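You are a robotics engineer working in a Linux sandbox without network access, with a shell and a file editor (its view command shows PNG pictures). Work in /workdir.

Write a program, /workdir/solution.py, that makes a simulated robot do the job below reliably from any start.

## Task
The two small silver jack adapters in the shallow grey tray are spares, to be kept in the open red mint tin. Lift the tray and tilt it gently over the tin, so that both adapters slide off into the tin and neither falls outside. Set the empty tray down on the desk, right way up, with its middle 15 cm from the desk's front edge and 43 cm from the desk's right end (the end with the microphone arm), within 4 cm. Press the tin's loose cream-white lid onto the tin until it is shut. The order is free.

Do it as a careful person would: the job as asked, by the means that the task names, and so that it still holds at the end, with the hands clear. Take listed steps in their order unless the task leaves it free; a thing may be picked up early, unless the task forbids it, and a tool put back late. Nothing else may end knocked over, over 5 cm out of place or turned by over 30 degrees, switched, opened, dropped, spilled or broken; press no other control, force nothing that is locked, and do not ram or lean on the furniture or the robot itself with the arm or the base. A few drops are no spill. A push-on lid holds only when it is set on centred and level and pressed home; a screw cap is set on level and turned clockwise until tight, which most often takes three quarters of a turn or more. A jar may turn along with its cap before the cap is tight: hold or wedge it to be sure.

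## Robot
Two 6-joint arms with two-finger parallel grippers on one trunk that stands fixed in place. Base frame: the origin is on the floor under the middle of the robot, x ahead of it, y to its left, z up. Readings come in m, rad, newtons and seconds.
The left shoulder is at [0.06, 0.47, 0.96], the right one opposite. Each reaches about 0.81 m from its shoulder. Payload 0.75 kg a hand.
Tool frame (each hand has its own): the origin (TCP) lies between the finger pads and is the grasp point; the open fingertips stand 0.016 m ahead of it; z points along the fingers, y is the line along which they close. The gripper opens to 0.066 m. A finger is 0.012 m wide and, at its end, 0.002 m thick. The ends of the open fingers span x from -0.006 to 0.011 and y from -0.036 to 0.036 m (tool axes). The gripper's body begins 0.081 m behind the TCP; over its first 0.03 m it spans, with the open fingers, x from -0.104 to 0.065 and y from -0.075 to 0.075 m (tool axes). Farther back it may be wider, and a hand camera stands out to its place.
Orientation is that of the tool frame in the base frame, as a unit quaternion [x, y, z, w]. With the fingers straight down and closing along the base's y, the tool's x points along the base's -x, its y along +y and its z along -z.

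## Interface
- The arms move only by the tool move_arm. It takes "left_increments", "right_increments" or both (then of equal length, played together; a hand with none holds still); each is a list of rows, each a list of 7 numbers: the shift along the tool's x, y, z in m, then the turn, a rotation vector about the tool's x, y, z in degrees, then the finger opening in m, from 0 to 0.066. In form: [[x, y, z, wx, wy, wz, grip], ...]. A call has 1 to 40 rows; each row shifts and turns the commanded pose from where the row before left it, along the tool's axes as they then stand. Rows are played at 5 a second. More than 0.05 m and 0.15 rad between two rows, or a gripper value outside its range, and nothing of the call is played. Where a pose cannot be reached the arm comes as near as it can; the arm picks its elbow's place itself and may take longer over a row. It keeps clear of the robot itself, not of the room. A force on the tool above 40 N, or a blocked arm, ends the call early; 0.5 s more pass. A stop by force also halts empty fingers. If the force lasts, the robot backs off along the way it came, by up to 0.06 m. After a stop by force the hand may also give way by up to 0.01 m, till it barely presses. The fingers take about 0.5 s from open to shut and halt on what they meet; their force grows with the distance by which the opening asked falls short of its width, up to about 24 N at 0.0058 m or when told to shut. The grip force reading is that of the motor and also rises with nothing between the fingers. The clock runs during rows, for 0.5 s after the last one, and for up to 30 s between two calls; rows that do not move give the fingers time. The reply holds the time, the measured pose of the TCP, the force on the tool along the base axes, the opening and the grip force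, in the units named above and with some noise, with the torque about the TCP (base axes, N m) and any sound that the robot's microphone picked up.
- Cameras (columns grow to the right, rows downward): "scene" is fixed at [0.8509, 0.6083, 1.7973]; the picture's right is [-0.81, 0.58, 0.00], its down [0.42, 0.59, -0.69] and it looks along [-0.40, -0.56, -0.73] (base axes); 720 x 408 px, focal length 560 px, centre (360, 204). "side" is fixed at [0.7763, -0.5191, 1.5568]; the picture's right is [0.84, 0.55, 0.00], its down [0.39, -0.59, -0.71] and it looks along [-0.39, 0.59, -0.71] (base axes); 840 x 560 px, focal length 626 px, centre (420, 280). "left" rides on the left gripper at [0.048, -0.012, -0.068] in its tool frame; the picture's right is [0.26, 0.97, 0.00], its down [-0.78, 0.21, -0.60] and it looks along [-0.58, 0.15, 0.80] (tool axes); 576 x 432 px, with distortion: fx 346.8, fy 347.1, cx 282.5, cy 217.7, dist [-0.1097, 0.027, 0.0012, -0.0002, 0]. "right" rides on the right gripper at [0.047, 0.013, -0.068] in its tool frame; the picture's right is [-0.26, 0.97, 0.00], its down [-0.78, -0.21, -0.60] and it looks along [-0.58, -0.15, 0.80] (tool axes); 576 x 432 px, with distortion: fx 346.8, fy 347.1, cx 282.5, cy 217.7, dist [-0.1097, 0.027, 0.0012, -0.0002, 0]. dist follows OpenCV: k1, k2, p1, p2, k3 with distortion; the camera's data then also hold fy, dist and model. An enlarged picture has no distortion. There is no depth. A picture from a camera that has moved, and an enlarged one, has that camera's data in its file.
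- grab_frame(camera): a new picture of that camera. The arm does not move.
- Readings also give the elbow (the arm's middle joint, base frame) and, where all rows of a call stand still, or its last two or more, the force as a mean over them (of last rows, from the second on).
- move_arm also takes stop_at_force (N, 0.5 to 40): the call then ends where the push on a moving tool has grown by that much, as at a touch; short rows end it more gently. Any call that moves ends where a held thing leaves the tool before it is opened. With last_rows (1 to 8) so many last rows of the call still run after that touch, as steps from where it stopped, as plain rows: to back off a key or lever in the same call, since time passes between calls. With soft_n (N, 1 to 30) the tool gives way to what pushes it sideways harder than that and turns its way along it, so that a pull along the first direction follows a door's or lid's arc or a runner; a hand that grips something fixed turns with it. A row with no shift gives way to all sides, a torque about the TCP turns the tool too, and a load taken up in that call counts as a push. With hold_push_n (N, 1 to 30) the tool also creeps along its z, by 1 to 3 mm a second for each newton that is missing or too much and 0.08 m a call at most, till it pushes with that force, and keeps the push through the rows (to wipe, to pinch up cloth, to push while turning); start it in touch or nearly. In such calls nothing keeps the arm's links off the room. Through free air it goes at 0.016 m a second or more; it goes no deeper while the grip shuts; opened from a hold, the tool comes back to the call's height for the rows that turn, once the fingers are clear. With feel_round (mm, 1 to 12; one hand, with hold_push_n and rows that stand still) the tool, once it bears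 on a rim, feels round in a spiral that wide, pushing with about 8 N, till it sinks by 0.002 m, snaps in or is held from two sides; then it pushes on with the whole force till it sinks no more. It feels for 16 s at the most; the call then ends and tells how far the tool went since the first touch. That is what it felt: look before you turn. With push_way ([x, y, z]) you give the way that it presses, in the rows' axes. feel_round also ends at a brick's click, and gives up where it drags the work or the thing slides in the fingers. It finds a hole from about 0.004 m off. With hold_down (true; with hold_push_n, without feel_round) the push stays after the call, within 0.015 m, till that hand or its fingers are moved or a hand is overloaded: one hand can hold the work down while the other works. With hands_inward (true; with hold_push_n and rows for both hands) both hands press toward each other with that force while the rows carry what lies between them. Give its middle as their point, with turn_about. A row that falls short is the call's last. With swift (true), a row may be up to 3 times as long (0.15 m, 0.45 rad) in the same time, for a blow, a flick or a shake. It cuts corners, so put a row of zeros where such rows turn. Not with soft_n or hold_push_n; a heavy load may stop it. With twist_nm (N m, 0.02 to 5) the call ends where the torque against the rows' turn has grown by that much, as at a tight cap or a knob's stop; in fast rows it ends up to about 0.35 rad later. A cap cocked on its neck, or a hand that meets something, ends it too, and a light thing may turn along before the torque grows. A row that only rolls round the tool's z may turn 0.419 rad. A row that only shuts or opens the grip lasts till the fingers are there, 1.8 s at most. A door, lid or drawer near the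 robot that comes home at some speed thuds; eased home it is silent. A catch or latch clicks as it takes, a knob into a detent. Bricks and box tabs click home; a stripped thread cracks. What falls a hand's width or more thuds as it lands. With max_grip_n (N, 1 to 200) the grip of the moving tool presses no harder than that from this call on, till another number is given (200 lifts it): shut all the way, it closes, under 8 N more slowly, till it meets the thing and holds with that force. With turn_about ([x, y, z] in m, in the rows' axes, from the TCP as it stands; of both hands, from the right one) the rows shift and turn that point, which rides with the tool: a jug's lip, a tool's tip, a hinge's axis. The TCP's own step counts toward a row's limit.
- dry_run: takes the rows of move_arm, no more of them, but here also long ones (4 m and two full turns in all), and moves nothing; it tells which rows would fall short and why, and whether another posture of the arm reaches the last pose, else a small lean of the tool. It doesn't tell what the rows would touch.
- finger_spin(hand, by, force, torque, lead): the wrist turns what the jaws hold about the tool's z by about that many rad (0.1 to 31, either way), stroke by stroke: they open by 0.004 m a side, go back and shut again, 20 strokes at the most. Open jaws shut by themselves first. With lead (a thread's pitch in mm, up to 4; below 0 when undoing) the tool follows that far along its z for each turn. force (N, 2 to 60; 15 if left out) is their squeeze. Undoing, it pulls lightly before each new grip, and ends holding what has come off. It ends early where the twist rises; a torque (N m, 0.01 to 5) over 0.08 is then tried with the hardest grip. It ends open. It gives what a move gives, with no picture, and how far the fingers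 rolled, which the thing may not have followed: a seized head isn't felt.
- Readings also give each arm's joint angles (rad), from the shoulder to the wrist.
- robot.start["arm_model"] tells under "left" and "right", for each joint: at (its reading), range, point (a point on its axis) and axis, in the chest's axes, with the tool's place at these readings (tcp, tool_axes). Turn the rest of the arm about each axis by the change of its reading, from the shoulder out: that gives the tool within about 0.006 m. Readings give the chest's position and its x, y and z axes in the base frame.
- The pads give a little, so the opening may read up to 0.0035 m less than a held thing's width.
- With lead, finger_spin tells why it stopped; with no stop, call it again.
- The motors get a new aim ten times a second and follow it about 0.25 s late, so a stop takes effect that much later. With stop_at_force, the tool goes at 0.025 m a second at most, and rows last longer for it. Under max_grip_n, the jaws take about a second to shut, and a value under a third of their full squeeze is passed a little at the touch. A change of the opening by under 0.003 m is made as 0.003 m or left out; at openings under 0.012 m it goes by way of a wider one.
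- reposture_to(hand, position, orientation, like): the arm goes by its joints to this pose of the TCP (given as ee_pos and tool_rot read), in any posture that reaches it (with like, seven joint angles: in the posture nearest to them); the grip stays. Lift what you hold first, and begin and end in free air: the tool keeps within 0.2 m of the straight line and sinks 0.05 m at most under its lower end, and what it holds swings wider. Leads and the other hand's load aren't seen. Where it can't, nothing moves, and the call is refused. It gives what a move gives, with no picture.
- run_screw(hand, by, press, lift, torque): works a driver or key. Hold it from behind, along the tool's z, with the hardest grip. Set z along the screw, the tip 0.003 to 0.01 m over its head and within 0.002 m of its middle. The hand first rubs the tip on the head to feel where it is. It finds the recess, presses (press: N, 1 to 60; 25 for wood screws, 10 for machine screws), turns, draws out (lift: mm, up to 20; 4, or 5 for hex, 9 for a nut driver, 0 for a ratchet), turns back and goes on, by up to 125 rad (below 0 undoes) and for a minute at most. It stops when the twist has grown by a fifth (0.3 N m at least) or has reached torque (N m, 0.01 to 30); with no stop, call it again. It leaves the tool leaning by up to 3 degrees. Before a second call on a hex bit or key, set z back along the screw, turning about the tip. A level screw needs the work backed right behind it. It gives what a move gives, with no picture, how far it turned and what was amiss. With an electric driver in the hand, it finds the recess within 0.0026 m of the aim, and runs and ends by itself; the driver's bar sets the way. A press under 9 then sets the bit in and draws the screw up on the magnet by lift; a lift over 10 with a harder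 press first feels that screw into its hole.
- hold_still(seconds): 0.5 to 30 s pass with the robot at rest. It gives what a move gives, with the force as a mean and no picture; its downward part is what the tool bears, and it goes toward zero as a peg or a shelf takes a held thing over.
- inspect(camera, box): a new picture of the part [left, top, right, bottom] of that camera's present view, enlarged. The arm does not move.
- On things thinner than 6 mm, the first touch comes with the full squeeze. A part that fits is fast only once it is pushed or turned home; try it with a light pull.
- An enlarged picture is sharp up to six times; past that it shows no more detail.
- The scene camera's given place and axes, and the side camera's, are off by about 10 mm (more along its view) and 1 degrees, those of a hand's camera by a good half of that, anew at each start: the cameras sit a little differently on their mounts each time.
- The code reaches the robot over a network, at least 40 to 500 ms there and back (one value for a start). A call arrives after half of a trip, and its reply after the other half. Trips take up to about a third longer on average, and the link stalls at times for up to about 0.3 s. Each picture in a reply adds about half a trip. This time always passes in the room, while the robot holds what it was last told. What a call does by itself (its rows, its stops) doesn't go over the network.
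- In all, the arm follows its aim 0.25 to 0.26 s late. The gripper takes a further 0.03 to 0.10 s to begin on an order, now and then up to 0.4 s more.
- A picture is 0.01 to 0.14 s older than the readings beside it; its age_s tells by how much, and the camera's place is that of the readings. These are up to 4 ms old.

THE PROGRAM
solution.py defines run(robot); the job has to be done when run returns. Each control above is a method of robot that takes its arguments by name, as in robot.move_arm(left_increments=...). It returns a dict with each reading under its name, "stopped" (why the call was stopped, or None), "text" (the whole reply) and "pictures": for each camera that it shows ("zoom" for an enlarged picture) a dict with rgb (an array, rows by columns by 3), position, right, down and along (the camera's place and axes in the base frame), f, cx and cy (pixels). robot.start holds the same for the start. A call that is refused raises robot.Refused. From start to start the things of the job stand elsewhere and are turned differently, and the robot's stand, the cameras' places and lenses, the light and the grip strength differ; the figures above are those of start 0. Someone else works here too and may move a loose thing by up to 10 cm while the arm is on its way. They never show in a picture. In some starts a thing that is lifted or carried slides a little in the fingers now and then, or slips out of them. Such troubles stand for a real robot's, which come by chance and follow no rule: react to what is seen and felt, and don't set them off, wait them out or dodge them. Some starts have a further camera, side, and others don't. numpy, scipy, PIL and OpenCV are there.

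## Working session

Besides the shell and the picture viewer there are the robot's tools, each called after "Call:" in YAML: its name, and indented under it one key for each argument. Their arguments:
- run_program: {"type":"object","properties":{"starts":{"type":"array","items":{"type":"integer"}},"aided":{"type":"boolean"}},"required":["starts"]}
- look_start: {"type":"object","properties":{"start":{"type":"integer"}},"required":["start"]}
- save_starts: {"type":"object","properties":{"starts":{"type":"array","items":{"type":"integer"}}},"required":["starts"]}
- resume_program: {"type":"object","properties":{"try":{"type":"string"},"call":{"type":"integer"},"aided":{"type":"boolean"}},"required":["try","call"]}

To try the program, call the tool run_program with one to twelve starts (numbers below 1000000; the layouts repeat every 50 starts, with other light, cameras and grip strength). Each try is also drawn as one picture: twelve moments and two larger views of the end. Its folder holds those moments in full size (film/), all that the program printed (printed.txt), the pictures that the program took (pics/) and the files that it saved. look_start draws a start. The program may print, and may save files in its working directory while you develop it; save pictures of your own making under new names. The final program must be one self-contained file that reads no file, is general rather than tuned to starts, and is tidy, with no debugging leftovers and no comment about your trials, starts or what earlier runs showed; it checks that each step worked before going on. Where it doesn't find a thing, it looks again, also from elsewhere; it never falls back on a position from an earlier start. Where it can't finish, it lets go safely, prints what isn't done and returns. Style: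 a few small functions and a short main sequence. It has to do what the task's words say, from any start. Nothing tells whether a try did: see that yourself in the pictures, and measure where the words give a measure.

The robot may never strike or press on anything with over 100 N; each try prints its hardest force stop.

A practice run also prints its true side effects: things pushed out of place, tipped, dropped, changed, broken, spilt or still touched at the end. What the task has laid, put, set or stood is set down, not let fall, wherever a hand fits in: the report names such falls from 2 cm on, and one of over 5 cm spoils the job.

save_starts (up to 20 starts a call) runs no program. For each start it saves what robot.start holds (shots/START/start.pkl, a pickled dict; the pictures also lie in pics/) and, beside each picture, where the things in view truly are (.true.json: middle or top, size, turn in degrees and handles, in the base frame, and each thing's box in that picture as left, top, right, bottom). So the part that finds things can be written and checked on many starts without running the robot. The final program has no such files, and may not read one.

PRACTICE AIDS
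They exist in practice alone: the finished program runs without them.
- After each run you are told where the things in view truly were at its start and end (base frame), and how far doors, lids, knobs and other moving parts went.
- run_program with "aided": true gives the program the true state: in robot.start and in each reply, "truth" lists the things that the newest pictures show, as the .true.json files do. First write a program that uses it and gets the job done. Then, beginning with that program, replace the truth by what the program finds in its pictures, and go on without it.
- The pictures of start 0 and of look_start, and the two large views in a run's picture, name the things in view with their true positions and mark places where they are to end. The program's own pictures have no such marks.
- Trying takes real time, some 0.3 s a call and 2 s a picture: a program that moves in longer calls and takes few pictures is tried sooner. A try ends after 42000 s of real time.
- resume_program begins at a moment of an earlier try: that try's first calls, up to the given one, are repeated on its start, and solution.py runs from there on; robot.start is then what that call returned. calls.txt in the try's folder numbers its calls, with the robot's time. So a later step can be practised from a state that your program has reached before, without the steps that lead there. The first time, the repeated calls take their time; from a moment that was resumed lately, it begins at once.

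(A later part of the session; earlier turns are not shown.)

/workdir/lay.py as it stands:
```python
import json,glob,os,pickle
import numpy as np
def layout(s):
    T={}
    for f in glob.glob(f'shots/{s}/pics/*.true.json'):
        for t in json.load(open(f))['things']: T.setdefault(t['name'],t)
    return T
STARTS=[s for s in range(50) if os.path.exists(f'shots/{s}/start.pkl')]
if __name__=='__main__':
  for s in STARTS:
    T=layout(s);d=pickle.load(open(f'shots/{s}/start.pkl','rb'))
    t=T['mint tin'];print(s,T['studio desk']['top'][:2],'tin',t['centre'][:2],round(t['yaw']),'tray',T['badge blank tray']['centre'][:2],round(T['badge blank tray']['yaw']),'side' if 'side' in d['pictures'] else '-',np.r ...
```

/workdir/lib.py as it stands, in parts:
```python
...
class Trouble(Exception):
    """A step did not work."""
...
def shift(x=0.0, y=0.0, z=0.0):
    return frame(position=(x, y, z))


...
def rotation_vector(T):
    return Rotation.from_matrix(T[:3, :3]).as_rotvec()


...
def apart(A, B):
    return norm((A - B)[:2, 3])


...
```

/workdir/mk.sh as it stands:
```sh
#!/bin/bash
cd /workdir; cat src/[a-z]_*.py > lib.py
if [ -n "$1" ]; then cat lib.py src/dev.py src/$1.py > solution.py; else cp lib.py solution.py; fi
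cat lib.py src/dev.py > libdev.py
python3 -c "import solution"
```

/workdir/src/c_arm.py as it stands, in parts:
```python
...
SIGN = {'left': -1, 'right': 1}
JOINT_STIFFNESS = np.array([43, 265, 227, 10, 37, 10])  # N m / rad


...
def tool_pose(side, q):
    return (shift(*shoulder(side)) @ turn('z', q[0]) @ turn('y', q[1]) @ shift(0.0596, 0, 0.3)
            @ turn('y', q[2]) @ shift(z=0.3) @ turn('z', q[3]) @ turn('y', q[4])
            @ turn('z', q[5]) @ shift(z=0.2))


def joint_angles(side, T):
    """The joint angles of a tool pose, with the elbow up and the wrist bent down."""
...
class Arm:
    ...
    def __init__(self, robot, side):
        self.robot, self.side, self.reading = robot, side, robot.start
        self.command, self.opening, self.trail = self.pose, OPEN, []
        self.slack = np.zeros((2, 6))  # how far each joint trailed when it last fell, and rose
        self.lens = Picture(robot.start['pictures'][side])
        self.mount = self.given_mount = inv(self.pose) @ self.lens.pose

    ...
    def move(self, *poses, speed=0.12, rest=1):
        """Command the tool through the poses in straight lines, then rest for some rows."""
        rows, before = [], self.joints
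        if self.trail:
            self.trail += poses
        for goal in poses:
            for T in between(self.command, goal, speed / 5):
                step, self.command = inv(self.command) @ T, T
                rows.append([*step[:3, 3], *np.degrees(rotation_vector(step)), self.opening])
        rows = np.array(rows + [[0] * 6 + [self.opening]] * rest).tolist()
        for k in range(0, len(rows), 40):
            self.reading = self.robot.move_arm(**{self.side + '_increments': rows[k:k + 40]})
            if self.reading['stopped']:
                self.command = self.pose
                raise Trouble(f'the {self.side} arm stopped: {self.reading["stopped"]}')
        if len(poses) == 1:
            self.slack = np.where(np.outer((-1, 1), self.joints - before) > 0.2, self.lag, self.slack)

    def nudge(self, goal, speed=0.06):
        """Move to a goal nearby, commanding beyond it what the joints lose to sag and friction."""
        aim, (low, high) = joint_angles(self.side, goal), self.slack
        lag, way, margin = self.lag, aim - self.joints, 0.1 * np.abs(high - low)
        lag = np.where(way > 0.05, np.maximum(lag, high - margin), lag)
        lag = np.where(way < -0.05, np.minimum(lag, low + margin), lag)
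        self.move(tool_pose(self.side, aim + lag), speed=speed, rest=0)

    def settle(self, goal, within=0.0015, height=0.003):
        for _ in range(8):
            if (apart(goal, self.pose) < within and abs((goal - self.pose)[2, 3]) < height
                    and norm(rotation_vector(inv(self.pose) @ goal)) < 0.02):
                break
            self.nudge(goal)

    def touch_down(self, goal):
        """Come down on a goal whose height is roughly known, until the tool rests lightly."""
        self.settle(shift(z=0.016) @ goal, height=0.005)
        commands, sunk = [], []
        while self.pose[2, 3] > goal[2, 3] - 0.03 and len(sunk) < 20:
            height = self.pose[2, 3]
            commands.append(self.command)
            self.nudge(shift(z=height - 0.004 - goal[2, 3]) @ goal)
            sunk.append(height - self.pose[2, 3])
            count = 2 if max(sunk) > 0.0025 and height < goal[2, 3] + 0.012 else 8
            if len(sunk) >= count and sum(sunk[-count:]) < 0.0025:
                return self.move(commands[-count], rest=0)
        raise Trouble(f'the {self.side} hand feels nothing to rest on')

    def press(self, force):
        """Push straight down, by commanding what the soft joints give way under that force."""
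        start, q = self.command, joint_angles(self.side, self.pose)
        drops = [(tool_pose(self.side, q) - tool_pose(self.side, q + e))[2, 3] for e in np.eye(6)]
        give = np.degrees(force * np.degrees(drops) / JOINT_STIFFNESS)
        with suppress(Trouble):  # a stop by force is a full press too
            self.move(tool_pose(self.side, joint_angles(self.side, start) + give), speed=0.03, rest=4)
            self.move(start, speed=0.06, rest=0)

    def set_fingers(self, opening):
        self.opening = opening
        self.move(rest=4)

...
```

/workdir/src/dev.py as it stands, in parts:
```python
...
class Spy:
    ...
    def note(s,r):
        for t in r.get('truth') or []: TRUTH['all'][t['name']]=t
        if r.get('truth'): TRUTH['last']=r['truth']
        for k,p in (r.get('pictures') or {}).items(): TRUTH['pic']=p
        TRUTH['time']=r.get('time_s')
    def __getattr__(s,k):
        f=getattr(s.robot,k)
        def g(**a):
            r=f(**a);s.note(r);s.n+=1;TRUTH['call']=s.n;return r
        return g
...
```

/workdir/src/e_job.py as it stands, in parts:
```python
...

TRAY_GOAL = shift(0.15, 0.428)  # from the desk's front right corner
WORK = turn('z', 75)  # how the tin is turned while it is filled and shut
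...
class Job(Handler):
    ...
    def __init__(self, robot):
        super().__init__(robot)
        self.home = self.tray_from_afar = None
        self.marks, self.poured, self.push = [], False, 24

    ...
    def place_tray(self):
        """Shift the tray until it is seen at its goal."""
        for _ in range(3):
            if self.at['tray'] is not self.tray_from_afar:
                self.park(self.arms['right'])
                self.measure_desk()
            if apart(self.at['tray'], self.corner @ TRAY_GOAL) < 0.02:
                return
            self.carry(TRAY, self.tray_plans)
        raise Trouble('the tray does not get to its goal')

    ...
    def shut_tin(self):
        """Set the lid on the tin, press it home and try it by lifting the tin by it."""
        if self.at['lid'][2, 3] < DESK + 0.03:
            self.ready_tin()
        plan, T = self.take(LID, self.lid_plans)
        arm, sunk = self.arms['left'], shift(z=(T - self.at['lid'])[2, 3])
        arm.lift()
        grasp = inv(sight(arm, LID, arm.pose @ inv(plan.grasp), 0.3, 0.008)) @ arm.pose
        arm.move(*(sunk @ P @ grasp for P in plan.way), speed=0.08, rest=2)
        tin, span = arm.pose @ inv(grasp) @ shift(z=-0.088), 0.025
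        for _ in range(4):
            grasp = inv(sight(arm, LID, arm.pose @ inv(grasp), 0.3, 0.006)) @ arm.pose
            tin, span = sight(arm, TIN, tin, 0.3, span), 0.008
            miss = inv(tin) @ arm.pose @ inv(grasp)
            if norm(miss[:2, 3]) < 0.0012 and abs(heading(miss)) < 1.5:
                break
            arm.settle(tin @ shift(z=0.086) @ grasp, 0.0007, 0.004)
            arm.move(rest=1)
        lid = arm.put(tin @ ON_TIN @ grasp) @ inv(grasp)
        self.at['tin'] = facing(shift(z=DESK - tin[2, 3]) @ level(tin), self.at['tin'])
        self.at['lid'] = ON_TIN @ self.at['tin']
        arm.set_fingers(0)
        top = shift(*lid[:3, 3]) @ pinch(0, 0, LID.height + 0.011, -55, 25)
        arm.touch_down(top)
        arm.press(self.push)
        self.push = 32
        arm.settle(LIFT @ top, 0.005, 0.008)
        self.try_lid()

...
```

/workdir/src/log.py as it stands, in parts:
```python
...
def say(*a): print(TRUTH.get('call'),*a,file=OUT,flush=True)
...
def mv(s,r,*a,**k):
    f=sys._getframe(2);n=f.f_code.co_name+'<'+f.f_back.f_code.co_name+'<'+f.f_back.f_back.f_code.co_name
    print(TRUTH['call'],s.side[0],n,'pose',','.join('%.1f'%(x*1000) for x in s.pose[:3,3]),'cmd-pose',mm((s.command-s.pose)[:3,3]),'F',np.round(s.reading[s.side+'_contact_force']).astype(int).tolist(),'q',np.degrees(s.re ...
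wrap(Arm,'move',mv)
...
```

```bash
cd /workdir; python3 - <<'E'
p='src/c_arm.py';s=open(p).read()
s=s.replace("""        self.slack = np.zeros((2, 6))  # how far each joint trailed when it last fell, and rose
""","")
s=s.replace("""        rows, before = [], self.joints
""","""        rows = []
""")
s=s.replace("""        if len(poses) == 1:
            self.slack = np.where(np.outer((-1, 1), self.joints - before) > 0.2, self.lag, self.slack)
""","")
s=s.replace("""JOINT_STIFFNESS = np.array([43, 265, 227, 10, 37, 10])  # N m / rad
""","""# How far at least each joint's command leads it while its angle falls, and while it rises.
FRICTION = np.array([[-0.05, -1.7, -0.3, 0, -0.1, 0], [0.1, 0.5, 0.3, 0, 0.1, 0]])
""")
a=s.index("    def nudge(");b=s.index("    def set_fingers")
s=s[:a]+'''    def nudge(self, goal, speed=0.06):
        """Move to a goal nearby, commanding beyond it what the joints lose to sag and friction."""
        aim, lag = joint_angles(self.side, goal), self.lag
        lag = np.where(aim < self.joints - 0.12, np.minimum(lag, FRICTION[0]), lag)
        lag = np.where(aim > self.joints + 0.12, np.maximum(lag, FRICTION[1]), lag)
        self.move(tool_pose(self.side, aim + lag), speed=speed, rest=0)

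    def settle(self, goal, within=0.0015, height=0.003):
        """Nudge the tool until it is read at the goal."""
        for _ in range(6):
            if (apart(goal, self.pose) < within and abs((goal - self.pose)[2, 3]) < height
                    and norm(rotation_vector(inv(self.pose) @ goal)) < 0.02):
                break
            self.nudge(goal)

    def sink(self, line, step):
        """Nudge the tool a step down the vertical through a pose. Returns how far it went."""
        height = self.pose[2, 3]
        self.nudge(shift(z=height - step - line[2, 3]) @ line)
        return height - self.pose[2, 3]

    def touch_down(self, goal):
        """Come down on a goal whose height is roughly known, until the tool rests lightly."""
        self.settle(shift(z=0.014) @ goal, height=0.005)
        commands, sunk = [], []
        while self.pose[2, 3] > goal[2, 3] - 0.03 and len(sunk) < 20:
            commands.append(self.command)
            sunk.append(self.sink(goal, 0.004))
            if len(sunk) > 1 and sum(sunk[-2:]) < 0.003 and self.lag[1] > 1.15:
                return self.move(commands[-2], rest=0)
        raise Trouble(f'the {self.side} hand feels nothing to rest on')

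    def press(self, force):
        """Push straight down on what the tool rests on, until the force reads so high."""
        command, pose = self.command, self.pose
        with suppress(Trouble):  # a stop by force is a full press too
            for _ in range(10):
                if self.reading[self.side + '_contact_force'][2] < force:
                    self.sink(pose, 0.008)
            self.move(rest=2)
            self.move(command, speed=0.06, rest=0)

'''+s[b:]
open(p,'w').write(s)
p='src/e_job.py';s=open(p).read()
s=s.replace("self.marks, self.poured, self.push = [], False, 24","self.marks, self.poured, self.push = [], False, 28")
s=s.replace("self.push = 32","self.push = 36").replace("0.0007, 0.004","0.001, 0.004").replace("shift(0.15, 0.428)","shift(0.15, 0.425)").replace("TRAY_GOAL) < 0.02:","TRAY_GOAL) < 0.018:")
open(p,'w').write(s)
p='src/dev.py';s=open(p).read()
s=s.replace("""        TRUTH['time']=r.get('time_s')
""","""        TRUTH['time']=r.get('time_s')
        for line in r.get('text','').split('\\n'):
            if 'say' in globals() and any(w in line.lower() for w in ('click','thud','sound','heard','slip')): say('SOUND',line[:200])
""")
open(p,'w').write(s)
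p='src/log.py';s=open(p).read()
s=s.replace("""'w',s.width,file""","""'lag',s.lag.round(1).tolist(),'w',s.width,file""")
open(p,'w').write(s)
E
./mk.sh log; python3 lay.py | head -50
```

```text
0 [0.52, -0.01] tin [0.623, 0.044] 93 tray [0.5, -0.18] -90 side [0.27 0.1  1.13] [ 0.26 -0.12  1.13]
1 [0.52, 0.04] tin [0.579, 0.003] 19 tray [0.5, -0.13] -90 side [0.26 0.12 1.16] [ 0.26 -0.13  1.13]
2 [0.42, -0.01] tin [0.509, 0.019] 78 tray [0.4, -0.18] -90 side [0.28 0.08 1.12] [ 0.26 -0.13  1.13]
3 [0.47, 0.04] tin [0.351, 0.049] 151 tray [0.45, -0.13] -90 side [0.27 0.11 1.13] [ 0.27 -0.11  1.13]
4 [0.42, -0.01] tin [0.514, 0.035] 129 tray [0.4, -0.18] -90 side [0.28 0.06 1.12] [ 0.26 -0.12  1.13]
5 [0.52, -0.01] tin [0.564, -0.014] 71 tray [0.5, -0.18] -90 side [0.27 0.1  1.13] [ 0.31 -0.17  1.13]
6 [0.47, -0.01] tin [0.587, -0.015] 37 tray [0.45, -0.18] -90 side [0.27 0.1  1.13] [ 0.31 -0.18  1.13]
7 [0.42, 0.04] tin [0.519, 0.095] 56 tray [0.4, -0.13] -90 side [0.27 0.11 1.13] [ 0.28 -0.09  1.13]
8 [0.42, 0.04] tin [0.53, 0.101] 176 tray [0.4, -0.13] -90 side [0.27 0.11 1.13] [ 0.28 -0.09  1.13]
9 [0.52, -0.01] tin [0.574, 0.057] 99 tray [0.5, -0.18] -90 side [0.28 0.09 1.13] [ 0.26 -0.13  1.13]
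10 [0.42, 0.04] tin [0.321, 0.052] 168 tray [0.4, -0.13] -90 side [0.28 0.09 1.13] [ 0.26 -0.13  1.13]
11 [0.47, 0.04] tin [0.356, 0.04] 73 tray [0.45, -0.13] -90 side [0.28 0.09 1.15] [ 0.26 -0.13  1.13]
12 [0.47, 0.09] tin [0.467, 0.052] -28 tray [0.45, -0.08] -90 side [0.27 0.1  1.13] [ 0.26 -0.13  1.13]
13 [0.52, 0.04] tin [0.54, 0.013] 37 tray [0.5, -0.13] -90 side [0.26 0.12 1.13] [ 0.26 -0.13  1.13]
14 [0.47, 0.04] tin [0.557, 0.056] -96 tray [0.45, -0.13] -90 side [0.26 0.12 1.13] [ 0.26 -0.13  1.13]
15 [0.47, 0.09] tin [0.55, -0.004] -3 tray [0.45, -0.08] -90 side [0.26 0.13 1.13] [ 0.26 -0.12  1.13]
16 [0.42, 0.04] tin [0.359, 0.052] 101 tray [0.4, -0.13] -90 side [0.26 0.13 1.13] [ 0.27 -0.12  1.13]
17 [0.47, -0.01] tin [0.551, 0.077] 103 tray [0.45, -0.18] -90 side [0.28 0.09 1.13] [ 0.31 -0.18  1.13]
18 [0.52, 0.04] tin [0.422, 0.06] 8 tray [0.5, -0.13] -90 side [0.28 0.09 1.13] [ 0.26 -0.12  1.13]
19 [0.47, 0.04] tin [0.354, 0.059] 120 tray [0.45, -0.13] -90 side [0.26 0.13 1.13] [ 0.31 -0.17  1.13]
20 [0.42, 0.09] tin [0.358, 0.068] -51 tray [0.4, -0.08] -90 side [0.26 0.12 1.13] [ 0.27 -0.11  1.13]
21 [0.47, 0.04] tin [0.562, -0.034] -47 tray [0.45, -0.13] -90 side [0.28 0.09 1.13] [ 0.31 -0.17  1.13]
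22 [0.42, 0.04] tin [0.494, 0.075] -135 tray [0.4, -0.13] -90 side [0.26 0.12 1.13] [ 0.31 -0.17  1.13]
23 [0.47, 0.04] tin [0.533, 0.118] 74 tray [0.45, -0.13] -90 side [0.3  0.18 1.13] [ 0.27 -0.12  1.15]
24 [0.47, 0.04] tin [0.517, 0.072] 12 tray [0.45, -0.13] -90 side [0.31 0.17 1.13] [ 0.26 -0.13  1.13]
25 [0.52, -0.01] tin [0.598, 0.013] 69 tray [0.5, -0.18] -90 side [0.28 0.06 1.13] [ 0.31 -0.18  1.13]
26 [0.47, 0.04] tin [0.365, 0.042] -153 tray [0.45, -0.13] -90 side [0.27 0.12 1.13] [ 0.27 -0.12  1.13]
27 [0.47, 0.04] tin [0.532, 0.067] 98 tray [0.45, -0.13] -90 side [0.27 0.1  1.13] [ 0.27 -0.1   1.13]
28 [0.52, 0.04] tin [0.595, 0.12] -8 tray [0.5, -0.13] -90 side [0.26 0.13 1.13] [ 0.27 -0.11  1.13]
29 [0.47, -0.01] tin [0.534, -0.026] -110 tray [0.45, -0.18] -90 side [0.4  0.47 1.12] [ 0.3  -0.18  1.13]
30 [0.42, 0.04] tin [0.47, 0.031] -11 tray [0.4, -0.13] -90 side [0.27 0.1  1.13] [ 0.27 -0.11  1.13]
31 [0.52, -0.01] tin [0.582, 0.093] -54 tray [0.5, -0.18] -90 side [0.27 0.1  1.13] [ 0.26 -0.13  1.13]
32 [0.52, 0.04] tin [0.406, 0.085] 125 tray [0.5, -0.13] -90 side [0.27 0.1  1.13] [ 0.27 -0.11  1.13]
33 [0.47, 0.09] tin [0.404, 0.107] -16 tray [0.45, -0.08] -90 side [0.29 0.2  1.13] [ 0.28 -0.08  1.13]
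35 [0.52, -0.01] tin [0.412, 0.052] -95 tray [0.5, -0.18] -90 side [0.27 0.11 1.13] [ 0.3  -0.19  1.13]
36 [0.52, 0.09] tin [0.565, 0.072] -153 tray [0.5, -0.08] -90 side [0.26 0.13 1.13] [ 0.28 -0.08  1.13]
37 [0.47, 0.09] tin [0.521, 0.104] -87 tray [0.45, -0.08] -90 side [0.31 0.17 1.13] [ 0.28 -0.07  1.12]
38 [0.42, 0.04] tin [0.547, 0.079] -82 tray [0.4, -0.13] -90 side [0.27 0.1  1.13] [ 0.26 -0.12  1.13]
39 [0.42, 0.04] tin [0.392, 0.032] 87 tray [0.4, -0.13] -90 side [0.28 0.09 1.13] [ 0.26 -0.13  1.13]
```

Call:
run_program:
  starts: [0,18,36,12,20,6]
  aided: true

```text
start 0: the program ran to its end; ended at 48 s after 30 calls; force stops 0; side effects: none; picture: runs/019_start0/film.png
truly, at the start (base frame, m): badge blank tray middle [0.5, -0.18, 0.807], turned -90.0 degrees; mint tin middle [0.623, 0.044, 0.835], turned 93.0 degrees; jack adapter middle [0.5, -0.196, 0.809], turned -90.0 degrees; jack adapter middle [0.509, -0.171, 0.809], turned -90.0 degrees; studio desk top [0.52, -0.01, 0.8], turned -90.0 degrees; microphone boom middle [0.522, -0.336, 1.223], turned to 45.0 degrees (shut -5.0, open 45.0); mint tin lid middle [0.5, 0.1, 0.806], turned -90.0 degrees; headphones middle [0.521, 0.344, 0.842], turned -70.0 degrees
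truly, at the end (base frame, m): badge blank tray middle [0.5, -0.18, 0.807], turned -90.0 degrees; mint tin middle [0.623, 0.044, 0.835], turned 93.0 degrees; jack adapter middle [0.5, -0.196, 0.809], turned -90.0 degrees; jack adapter middle [0.509, -0.171, 0.809], turned -90.0 degrees; studio desk top [0.52, -0.01, 0.8], turned -90.0 degrees; headphones middle [0.521, 0.344, 0.842], turned -70.0 degrees; right arrow key middle [0.367, -0.091, 0.678], slid to -0.0 (shut 0.0, open 0.002); microphone arm middle [0.394, -0.629, 0.965], turned to -20.0 degrees (shut -20.0, open 80.0); down arrow key middle [0.367, -0.072, 0.678], slid to -0.0 (shut 0.0, open 0.002); mint tin lid middle [0.5, 0.1, 0.806], turned -90.0 degrees; microphone boom middle [0.522, -0.336, 1.223], turned to 45.0 degrees (shut -5.0, open 45.0); up arrow key middle [0.387, -0.072, 0.678], slid to -0.0 (shut 0.0, open 0.002); headphone lead middle [0.496, 0.523, 0.808]; left arrow key middle [0.367, -0.052, 0.678], slid to -0.0 (shut 0.0, open 0.002); computer mouse middle [0.44, -0.48, 0.679], turned -98.0 degrees; right shift key middle [0.391, -0.006, 0.678], slid to -0.0 (shut 0.0, open 0.002)
truly, parts that move: microphone boom turns from -5 (shut) to 45 (open) degrees: 45 at the start, 45 to 45 on the way, 45 at the end; right arrow key slides from 0 (shut) to 2 (open) mm: -0 at the start, -0 to -0 on the way, -0 at the end; left alt key slides from 0 (shut) to 2 (open) mm: -0 at the start, -0 to -0 on the way, -0 at the end; function key slides from 0 (shut) to 2 (open) mm: -0 at the start, -0 to -0 on the way, -0 at the end; left control key slides from 0 (shut) to 2 (open) mm: -0 at the start, -0 to -0 on the way, -0 at the end; space bar slides from 0 (shut) to 2 (open) mm: -0 at the start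, -0 to -0 on the way, -0 at the end; full stop key slides from 0 (shut) to 2 (open) mm: -0 at the start, -0 to -0 on the way, -0 at the end; right alt key slides from 0 (shut) to 2 (open) mm: -0 at the start, -0 to -0 on the way, -0 at the end
Trouble: the tin is out of reach.
Trouble: the tin is out of reach.
Trouble: the tin is out of reach.
Trouble: the tin is out of reach.
Not done: pouring the adapters into the tin, setting the tray down at its goal, shutting the tin, putting the tin back.

start 18: the program ran to its end; ended at 210 s after 159 calls; force stops 0; side effects: red tin was pushed out of place; blank tray was dropped, not set down; picture: runs/019_start18/film.png
truly, at the start (base frame, m): badge blank tray middle [0.5, -0.13, 0.807], turned -90.0 degrees; mint tin middle [0.422, 0.06, 0.835], turned 8.0 degrees; jack adapter middle [0.5, -0.146, 0.809], turned -90.0 degrees; jack adapter middle [0.509, -0.121, 0.809], turned -90.0 degrees; studio desk top [0.52, 0.04, 0.8], turned -90.0 degrees; microphone boom middle [0.522, -0.286, 1.223], turned to 45.0 degrees (shut -5.0, open 45.0); mint tin lid middle [0.5, 0.15, 0.806], turned -90.0 degrees
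truly, at the end (base frame, m): badge blank tray middle [0.554, 0.084, 0.813], turned -127.0 degrees; mint tin middle [0.445, 0.021, 0.846], turned -110.0 degrees; jack adapter middle [0.781, 0.16, 0.804], turned -172.0 degrees; jack adapter middle [0.673, 0.114, 0.804], turned 49.0 degrees; studio desk top [0.52, 0.04, 0.8], turned -90.0 degrees; headphones middle [0.521, 0.395, 0.842], turned -70.0 degrees; microphone arm middle [0.395, -0.579, 0.965], turned to -20.0 degrees (shut -20.0, open 80.0); mint tin lid middle [0.503, 0.172, 0.806], turned -75.0 degrees; left control key middle [0.367, 0.286, 0.678], slid to -0.0 (shut 0.0, open 0.002); left alt key middle [0.367, 0.257, 0.678], slid to -0.0 (shut 0.0, open 0.002); left shift key middle [0.391, 0.285, 0.678], slid to -0.0 (shut 0.0, open 0.002); function key middle [0.367, 0.232, 0.678], slid to -0.0 (shut 0.0, open 0.002); z key middle [0.391, 0.26, 0.678], slid to -0.0 (shut 0.0, open 0.002); x key middle [0.391, 0.24, 0.678], slid to -0.0 (shut 0.0, open 0.002); c key middle [0.391, 0.221, 0.678], slid to -0.0 (shut 0.0, open 0.002); v key middle [0.391, 0.201, 0.678], slid to -0.0 (shut 0.0, open 0.002)
truly, parts that move: microphone boom turns from -5 (shut) to 45 (open) degrees: 45 at the start, 45 to 45 on the way, 45 at the end; microphone arm turns from -20 (shut) to 80 (open) degrees: -20 at the start, -20 to -20 on the way, -20 at the end; function key slides from 0 (shut) to 2 (open) mm: -0 at the start, -0 to -0 on the way, -0 at the end; space bar slides from 0 (shut) to 2 (open) mm: -0 at the start, -0 to -0 on the way, -0 at the end; left alt key slides from 0 (shut) to 2 (open) mm: -0 at the start, -0 to -0 on the way, -0 at the end; left control key slides from 0 (shut) to 2 (open) mm: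 -0 at the start, -0 to -0 on the way, -0 at the end; right alt key slides from 0 (shut) to 2 (open) mm: -0 at the start, -0 to -0 on the way, -0 at the end; right control key slides from 0 (shut) to 2 (open) mm: -0 at the start, -0 to -0 on the way, -0 at the end
Trouble: the right arm stopped: stopped in row 9 (right hand): the held thing left the tool; the commanded pose is now the measured one.
Trouble: the tin is not found.
Trouble: the tin is not found.
Trouble: the tin is not found.
Not done: pouring the adapters into the tin, setting the tray down at its goal, shutting the tin, putting the tin back.

start 36: the program ran to its end; ended at 446 s after 350 calls; force stops 1, the hardest at 40 N; side effects: none; picture: runs/019_start36/film.png
truly, at the start (base frame, m): badge blank tray middle [0.5, -0.08, 0.807], turned -90.0 degrees; mint tin middle [0.565, 0.072, 0.835], turned -153.0 degrees; jack adapter middle [0.5, -0.096, 0.809], turned -90.0 degrees; jack adapter middle [0.509, -0.071, 0.809], turned -90.0 degrees; studio desk top [0.52, 0.09, 0.8], turned -90.0 degrees; microphone boom middle [0.522, -0.236, 1.223], turned to 45.0 degrees (shut -5.0, open 45.0); mint tin lid middle [0.5, 0.2, 0.806], turned -90.0 degrees
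truly, at the end (base frame, m): badge blank tray middle [0.49, -0.177, 0.807], turned -111.0 degrees; mint tin middle [0.58, 0.066, 0.835], turned -152.0 degrees; jack adapter middle [0.588, 0.06, 0.808], turned -165.0 degrees; jack adapter middle [0.583, 0.074, 0.808], turned 11.0 degrees; studio desk top [0.52, 0.09, 0.8], turned -90.0 degrees; microphone arm middle [0.395, -0.529, 0.965], turned to -20.0 degrees (shut -20.0, open 80.0); headphones middle [0.521, 0.445, 0.842], turned -70.0 degrees; j key middle [0.412, 0.198, 0.678], slid to -0.0 (shut 0.0, open 0.002); y key middle [0.432, 0.222, 0.678], slid to -0.0 (shut 0.0, open 0.002); right alt key middle [0.367, 0.134, 0.678], slid to -0.0 (shut 0.0, open 0.002); full stop key middle [0.391, 0.154, 0.678], slid to -0.0 (shut 0.0, open 0.002); k key middle [0.412, 0.178, 0.678], slid to -0.0 (shut 0.0, open 0.002); u key middle [0.432, 0.203, 0.678], slid to -0.0 (shut 0.0, open 0.002); computer mouse middle [0.44, -0.38, 0.679], turned -98.0 degrees; l key middle [0.412, 0.159, 0.678], slid to -0.0 (shut 0.0, open 0.002); slash key middle [0.391, 0.134, 0.678], slid to -0.0 (shut 0.0, open 0.002)
truly, parts that move: microphone boom turns from -5 (shut) to 45 (open) degrees: 45 at the start, 45 to 45 on the way, 45 at the end; microphone arm turns from -20 (shut) to 80 (open) degrees: -20 at the start, -20 to -20 on the way, -20 at the end; space bar slides from 0 (shut) to 2 (open) mm: -0 at the start, -0 to -0 on the way, -0 at the end; function key slides from 0 (shut) to 2 (open) mm: -0 at the start, -0 to -0 on the way, -0 at the end; right alt key slides from 0 (shut) to 2 (open) mm: -0 at the start, -0 to -0 on the way, -0 at the end; left alt key slides from 0 (shut) to 2 (open) mm: -0 at the start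, -0 to -0 on the way, -0 at the end; right control key slides from 0 (shut) to 2 (open) mm: -0 at the start, -0 to -0 on the way, -0 at the end; left control key slides from 0 (shut) to 2 (open) mm: -0 at the start, -0 to -0 on the way, -0 at the end
iou 17709 23515
Trouble: the lid does not hold.
iou 20146 21254
Trouble: the tin is not back in its place.
Trouble: the lid is out of reach.
Trouble: the lid is out of reach.
Trouble: the lid is out of reach.
Not done: putting the tin back.

start 12: the program ran to its end; ended at 371 s after 310 calls; force stops 0; side effects: none; picture: runs/019_start12/film.png
truly, at the start (base frame, m): badge blank tray middle [0.45, -0.08, 0.807], turned -90.0 degrees; mint tin middle [0.467, 0.052, 0.835], turned -28.0 degrees; jack adapter middle [0.45, -0.096, 0.809], turned -90.0 degrees; jack adapter middle [0.459, -0.071, 0.809], turned -90.0 degrees; studio desk top [0.47, 0.09, 0.8], turned -90.0 degrees; microphone boom middle [0.472, -0.236, 1.223], turned to 45.0 degrees (shut -5.0, open 45.0); mint tin lid middle [0.45, 0.2, 0.806], turned -90.0 degrees; microphone arm middle [0.344, -0.529, 0.965], turned to -20.0 degrees (shut -20.0, open 80.0)
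truly, at the end (base frame, m): badge blank tray middle [0.441, -0.187, 0.807], turned -111.0 degrees; mint tin middle [0.46, 0.049, 0.835], turned -32.0 degrees; jack adapter middle [0.461, 0.042, 0.808], turned 151.0 degrees; jack adapter middle [0.457, 0.033, 0.808], turned 148.0 degrees; studio desk top [0.47, 0.09, 0.8], turned -90.0 degrees; microphone arm middle [0.344, -0.529, 0.965], turned to -20.0 degrees (shut -20.0, open 80.0); headphones middle [0.471, 0.444, 0.842], turned -70.0 degrees; computer mouse middle [0.39, -0.38, 0.679], turned -98.0 degrees; mint tin lid middle [0.46, 0.049, 0.876], turned -29.0 degrees; microphone boom middle [0.472, -0.236, 1.223], turned to 45.0 degrees (shut -5.0, open 45.0); computer keyboard middle [0.359, 0.17, 0.667], turned -90.0 degrees; vocal microphone lead middle [0.498, -0.558, 0.824]; right arrow key middle [0.317, 0.009, 0.678], slid to -0.0 (shut 0.0, open 0.002); headphone lead middle [0.446, 0.623, 0.808]
truly, parts that move: microphone boom turns from -5 (shut) to 45 (open) degrees: 45 at the start, 45 to 45 on the way, 45 at the end; microphone arm turns from -20 (shut) to 80 (open) degrees: -20 at the start, -20 to -20 on the way, -20 at the end; down arrow key slides from 0 (shut) to 2 (open) mm: -0 at the start, -0 to -0 on the way, -0 at the end; right arrow key slides from 0 (shut) to 2 (open) mm: -0 at the start, -0 to -0 on the way, -0 at the end; space bar slides from 0 (shut) to 2 (open) mm: -0 at the start, -0 to -0 on the way, -0 at the end; right alt key slides from 0 (shut) to 2 (open) mm: -0 at the start, -0 to -0 on the way, -0 at the end; function key slides from 0 (shut) to 2 (open) mm: -0 at the start, -0 to -0 on the way, -0 at the end; right control key slides from 0 (shut) to 2 (open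) mm: -0 at the start, -0 to -0 on the way, -0 at the end
iou 25197 29329
The job is done.

start 20: the program ran to its end; ended at 186 s after 132 calls; force stops 0; side effects: blank tray was dropped, not set down; picture: runs/019_start20/film.png
truly, at the start (base frame, m): badge blank tray middle [0.4, -0.08, 0.807], turned -90.0 degrees; mint tin middle [0.358, 0.068, 0.835], turned -51.0 degrees; jack adapter middle [0.4, -0.096, 0.809], turned -90.0 degrees; jack adapter middle [0.409, -0.071, 0.809], turned -90.0 degrees; studio desk top [0.42, 0.09, 0.8], turned -90.0 degrees; microphone boom middle [0.422, -0.236, 1.223], turned to 45.0 degrees (shut -5.0, open 45.0); mint tin lid middle [0.4, 0.2, 0.806], turned -90.0 degrees; gate pedal footswitch middle [0.566, -0.092, 0.847], slid to -0.0 (shut 0.0, open 0.004); preamp power switch middle [0.632, -0.19, 0.911], turned to 38.0 degrees (shut 0.0, open 38.0); headphones middle [0.421, 0.444, 0.842], turned -70.0 degrees; chorus pedal footswitch middle [0.596, -0.017, 0.847], slid to -0.0 (shut 0.0, open 0.004)
truly, at the end (base frame, m): badge blank tray middle [0.536, 0.052, 0.827], turned -108.0 degrees; mint tin middle [0.434, 0.043, 0.835], turned -104.0 degrees; jack adapter middle [0.515, 0.06, 0.818], turned -19.0 degrees; jack adapter middle [0.629, 0.268, 0.804], turned -180.0 degrees; studio desk top [0.42, 0.09, 0.8], turned -90.0 degrees; headphones middle [0.421, 0.444, 0.842], turned -70.0 degrees; microphone arm middle [0.294, -0.529, 0.965], turned to -20.0 degrees (shut -20.0, open 80.0); mint tin lid middle [0.4, 0.2, 0.806], turned -90.0 degrees; microphone boom middle [0.422, -0.236, 1.223], turned to 45.0 degrees (shut -5.0, open 45.0); left alt key middle [0.267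, 0.307, 0.678], slid to -0.0 (shut 0.0, open 0.002); function key middle [0.267, 0.282, 0.678], slid to -0.0 (shut 0.0, open 0.002); left control key middle [0.267, 0.336, 0.678], slid to -0.0 (shut 0.0, open 0.002); space bar middle [0.267, 0.21, 0.678], slid to -0.0 (shut 0.0, open 0.002); right alt key middle [0.267, 0.134, 0.678], slid to -0.0 (shut 0.0, open 0.002); computer keyboard middle [0.309, 0.17, 0.667], turned -90.0 degrees; right control key middle [0.267, 0.104, 0.678], slid to -0.0 (shut 0.0, open 0.002)
truly, parts that move: microphone boom turns from -5 (shut) to 45 (open) degrees: 45 at the start, 45 to 45 on the way, 45 at the end; gate pedal footswitch slides from 0 (shut) to 4 (open) mm: -0 at the start, -0 to -0 on the way, -0 at the end; preamp power switch turns from 0 (shut) to 38 (open) degrees: 38 at the start, 38 to 38 on the way, 38 at the end; chorus pedal footswitch slides from 0 (shut) to 4 (open) mm: -0 at the start, -0 to -0 on the way, -0 at the end; microphone arm turns from -20 (shut) to 80 (open) degrees: -20 at the start, -20 to -20 on the way, -20 at the end; space bar slides from 0 (shut) to 2 (open) mm: -0 at the start, -0 to -0 on the way, -0 at the end; function key slides from 0 (shut) to 2 (open) mm: -0 at the start, -0 to -0 on the way, -0 at the end; right alt key slides from 0 (shut) to 2 (open) mm: -0 at the start, -0 to -0 on the way, -0 at the end
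Trouble: the tin is not seen where it should be.
Trouble: the right arm stopped: stopped in row 6 (right hand): the held thing left the tool; the commanded pose is now the measured one.
Trouble: the tray is not found.
Trouble: the tray is not found.
Not done: pouring the adapters into the tin, setting the tray down at its goal, shutting the tin, putting the tin back.

start 6: the program ran to its end; ended at 360 s after 307 calls; force stops 0; side effects: none; picture: runs/019_start6/film.png
truly, at the start (base frame, m): badge blank tray middle [0.45, -0.18, 0.807], turned -90.0 degrees; mint tin middle [0.587, -0.015, 0.835], turned 37.0 degrees; jack adapter middle [0.45, -0.196, 0.809], turned -90.0 degrees; jack adapter middle [0.459, -0.171, 0.809], turned -90.0 degrees; studio desk top [0.47, -0.01, 0.8], turned -90.0 degrees; microphone boom middle [0.472, -0.336, 1.223], turned to 45.0 degrees (shut -5.0, open 45.0); mint tin lid middle [0.45, 0.1, 0.806], turned -90.0 degrees; headphones middle [0.471, 0.345, 0.842], turned -70.0 degrees; gate pedal footswitch middle [0.616, -0.192, 0.847], slid to -0.0 (shut 0.0, open 0.004); chorus pedal footswitch middle [0.646, -0.117, 0.847], slid to -0.0 (shut 0.0, open 0.004); preamp power switch middle [0.682, -0.29, 0.911], turned to 38.0 degrees (shut 0.0, open 38.0)
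truly, at the end (base frame, m): badge blank tray middle [0.434, -0.291, 0.807], turned -102.0 degrees; mint tin middle [0.554, 0.08, 0.835], turned 39.0 degrees; jack adapter middle [0.568, 0.072, 0.808], turned 36.0 degrees; jack adapter middle [0.549, 0.094, 0.808], turned 36.0 degrees; studio desk top [0.47, -0.01, 0.8], turned -90.0 degrees; headphones middle [0.471, 0.345, 0.842], turned -70.0 degrees; right arrow key middle [0.317, -0.091, 0.678], slid to -0.0 (shut 0.0, open 0.002); microphone boom middle [0.472, -0.336, 1.223], turned to 45.0 degrees (shut -5.0, open 45.0); down arrow key middle [0.317, -0.072, 0.678], slid to -0.0 (shut 0.0, open 0.002); up arrow key middle [0.337, -0.072, 0.678], slid to -0.0 (shut 0.0, open 0.002); microphone arm middle [0.345, -0.629, 0.965], turned to -20.0 degrees (shut -20.0, open 80.0); headphone lead middle [0.445, 0.523, 0.808]; left arrow key middle [0.317, -0.052, 0.678], slid to -0.0 (shut 0.0, open 0.002); mint tin lid middle [0.554, 0.08, 0.876], turned -141.0 degrees; right shift key middle [0.341, -0.006, 0.678], slid to -0.0 (shut 0.0, open 0.002); right control key middle [0.317, 0.004, 0.678], slid to -0.0 (shut 0.0, open 0.002)
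truly, parts that move: microphone boom turns from -5 (shut) to 45 (open) degrees: 45 at the start, 45 to 45 on the way, 45 at the end; gate pedal footswitch slides from 0 (shut) to 4 (open) mm: -0 at the start, -0 to -0 on the way, -0 at the end; chorus pedal footswitch slides from 0 (shut) to 4 (open) mm: -0 at the start, -0 to -0 on the way, -0 at the end; preamp power switch turns from 0 (shut) to 38 (open) degrees: 38 at the start, 38 to 38 on the way, 38 at the end; right arrow key slides from 0 (shut) to 2 (open) mm: -0 at the start, -0 to -0 on the way, -0 at the end; down arrow key slides from 0 (shut) to 2 (open) mm: -0 at the start, -0 to -0 on the way, -0 at the end; left arrow key slides from 0 (shut) to 2 (open) mm: -0 at the start, -0 to -0 on the way, -0 at the end; up arrow key slides from 0 (shut) to 2 (open) mm: -0 at the start, -0 to -0 on the way, -0 at the end
Trouble: the tin is not seen where it should be.
iou 25260 27358
The job is done.
```

```bash
cd /workdir; for s in 0 18; do echo "--- $s"; cut -c1-170 runs/019_start$s/trace.txt; done
```

```text
--- 0
2 #0 cal 0.94
4 #1 cal 0.95
7 #2 search tray 0.79 481,-170,776/3,-2,90 G 12,1,-24 E -18,9,-24/0
11 #3 measure_desk tray 0.71 478,-150,793/2,-3,92 G -0,-3,-7 E -22,30,-7/2
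13 #5 marks 426 -3
13 DESK 335,-691,800/0,0,2 tray rel 162,536,0/0,0,90 true 160,540
16 #6 examine tray 0.75 500,-177,796/2,-3,88 G -2,-3,-4 E 0,3,-4/-2
21 #7 search lid 1.00 492,99,781/1,-1,89 G 18,-3,-19 E -8,-1,-19/-1
24 #8 search tin 0.85 619,43,780/0,-1,92 G 23,4,-20 E -4,-2,-20/-1
27 #9 examine lid 0.96 500,100,793/0,-0,90 G 8,-2,-7 E 0,0,-7/0
27 ==== STEP survey True [('tin', '623,44,800', 93), ('lid', '500,100,800', -90)]
27 take TROUBLE the tin is out of reach
30 take TROUBLE the tin is out of reach
30 take TROUBLE the tin is out of reach
30 take TROUBLE the tin is out of reach
30 ==== STEP pour False [('tin', '623,44,800', 93), ('lid', '500,100,800', -90)]
--- 18
2 #0 cal 1.00
4 #1 cal 0.97
7 #2 search tray 0.84 493,-126,786/2,-1,90 G 9,0,-14 E -7,4,-14/-0
11 #3 measure_desk tray 0.76 492,-118,792/1,-1,90 G 2,-1,-8 E -8,12,-8/0
13 #5 marks 468 -4
13 DESK 337,-652,800/0,0,1 tray rel 164,532,0/0,0,89 true 160,540
16 #6 examine tray 0.78 502,-127,796/1,-1,89 G -2,-4,-4 E 2,2,-4/-1
21 #7 search lid 0.95 484,159,776/-6,1,93 G 23,-0,-24 E -17,9,-24/3
24 #8 search tin 0.92 411,65,779/-1,3,10 G 4,-1,-21 E -9,6,-21/2
27 #9 examine lid 0.97 500,152,795/-2,-3,-85 G 5,-1,-5 E 1,2,-5/5
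27 ==== STEP survey True [('tin', '422,60,800', 8), ('lid', '500,150,800', -90)]
30 #10 examine tin 0.99 424,57,794/2,-3,-168 G -11,4,-6 E 3,-1,-6/4
32 #11 take tin 0.78 419,60,794/-2,3,12 G -4,3,-1 E -1,2,-6/4
35 grip left 0.0489
35 took tin left lean 20 to 445,30,800/0,0,-105
44 touch left 0,-1,6 7
50 #12 examine tin 0.91 447,30,795/1,3,76 G -7,6,-5 E 3,-1,-5/5
54 #13 examine tray 0.74 502,-127,796/1,-1,89 G -3,-3,-4 E 2,3,-4/-1
56 #14 take tray 0.48 502,-123,801/1,0,89 G -0,4,5 E 2,7,1/-1
65 touch right 1,2,-2 6
66 grip right 0.0023
66 took tray right lean 30 to 446,30,930/-120,0,76
69 #15 tilt_tray tin 0.97 449,12,807/1,4,74 G -10,21,7 E 6,-18,7/3
77 #16 tilt_tray tin 0.74 448,13,808/1,4,74 G -1,1,1 E 5,-16,8/3
78 #17 tilt_tray tilted 0.70 494,-25,912/-37,5,77 G 19,-31,-19 E 19,-31,-3/0
79 POUR 30 39 tin 445,32 lip -14,9 gap 14 ad ['-36,-1,95', '-7,-4,100']
83 #18 tilt_tray tin 0.93 449,12,807/0,5,74 G 0,-1,-1 E 5,-17,7/3
84 #19 tilt_tray tilted 0.70 492,15,937/-44,5,72 G 0,-0,1 E 20,-29,-6/-2
85 POUR 45 47 tin 445,32 lip 20,21 gap 37 ad ['2,13,117', '31,9,124']
89 #20 tilt_tray tin 0.94 449,12,807/0,5,73 G 0,-0,0 E 5,-17,7/2
90 #21 tilt_tray tilted 0.66 503,13,944/-62,5,74 G 3,-0,2 E 22,-29,-7/-2
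91 POUR 60 61 tin 445,32 lip 21,5 gap 38 ad ['2,-3,118', '31,-5,125']
94 #22 tilt_tray tin 0.92 449,12,807/0,5,74 G 0,-0,-0 E 5,-17,7/3
95 #23 tilt_tray tilted 0.63 486,15,941/-70,5,75 G -4,2,2 E 20,-29,-7/-1
96 POUR 72 68 tin 445,32 lip 18,16 gap 32 ad ['-0,7,111', '29,6,119']
97 move TROUBLE the right arm stopped: stopped in row 9 (right hand): the held thing left the tool; the commanded pose is now the measured one
102 #24 examine tin 0.98 413,14,797/3,3,92 G -10,8,-3 E 2,-5,-3/4
105 #25 examine tin 0.97 413,16,794/2,3,92 G -6,3,-6 E 1,-2,-6/4
107 #26 take tin 0.89 411,11,802/-3,-2,-88 G -2,-6,8 E -1,-8,2/4
110 grip left 0.0489
110 took tin left lean 20 to 445,30,800/0,0,-105
117 touch left -2,-4,15 4
123 #27 examine tin 0.33 447,25,807/1,-2,-156 G -22,22,7 E 3,5,-4/-46
126 #28 search tin 0.39 433,23,801/3,0,-34 G 11,-2,1 E -13,1,-10/76
129 #29 search tin 0.38 436,26,793/5,5,-125 G 5,1,-7 E -13,4,-18/-15
132 #30 search tin 0.36 459,24,778/1,-5,-29 G 25,2,-22 E 11,3,-33/81
136 #31 examine tin 0.33 449,21,806/-5,-4,-159 G -20,21,6 E 7,-3,-6/-49
139 #32 search tin 0.41 434,21,791/4,3,-118 G 6,-4,-9 E -14,-0,-20/-8
142 #33 search tin 0.36 441,21,787/1,2,-128 G 10,-4,-13 E -5,-0,-24/-18
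145 #34 search tin 0.35 458,25,776/1,-5,-29 G 30,3,-24 E 11,5,-35/81
149 #35 examine tin 0.30 452,18,806/3,4,-141 G -14,18,6 E 4,-3,-6/-31
152 #36 search tin 0.41 434,22,791/5,3,-118 G 6,-3,-9 E -15,0,-21/-8
155 #37 search tin 0.37 451,22,782/-4,-1,-140 G 20,-3,-18 E 7,-1,-29/-30
158 #38 search tin 0.37 437,34,799/1,-5,58 G 6,12,-1 E -9,10,-12/-12
159 ==== STEP pour False [('tin', '445,21,811', -110), ('lid', '503,172,800', -75)]
```

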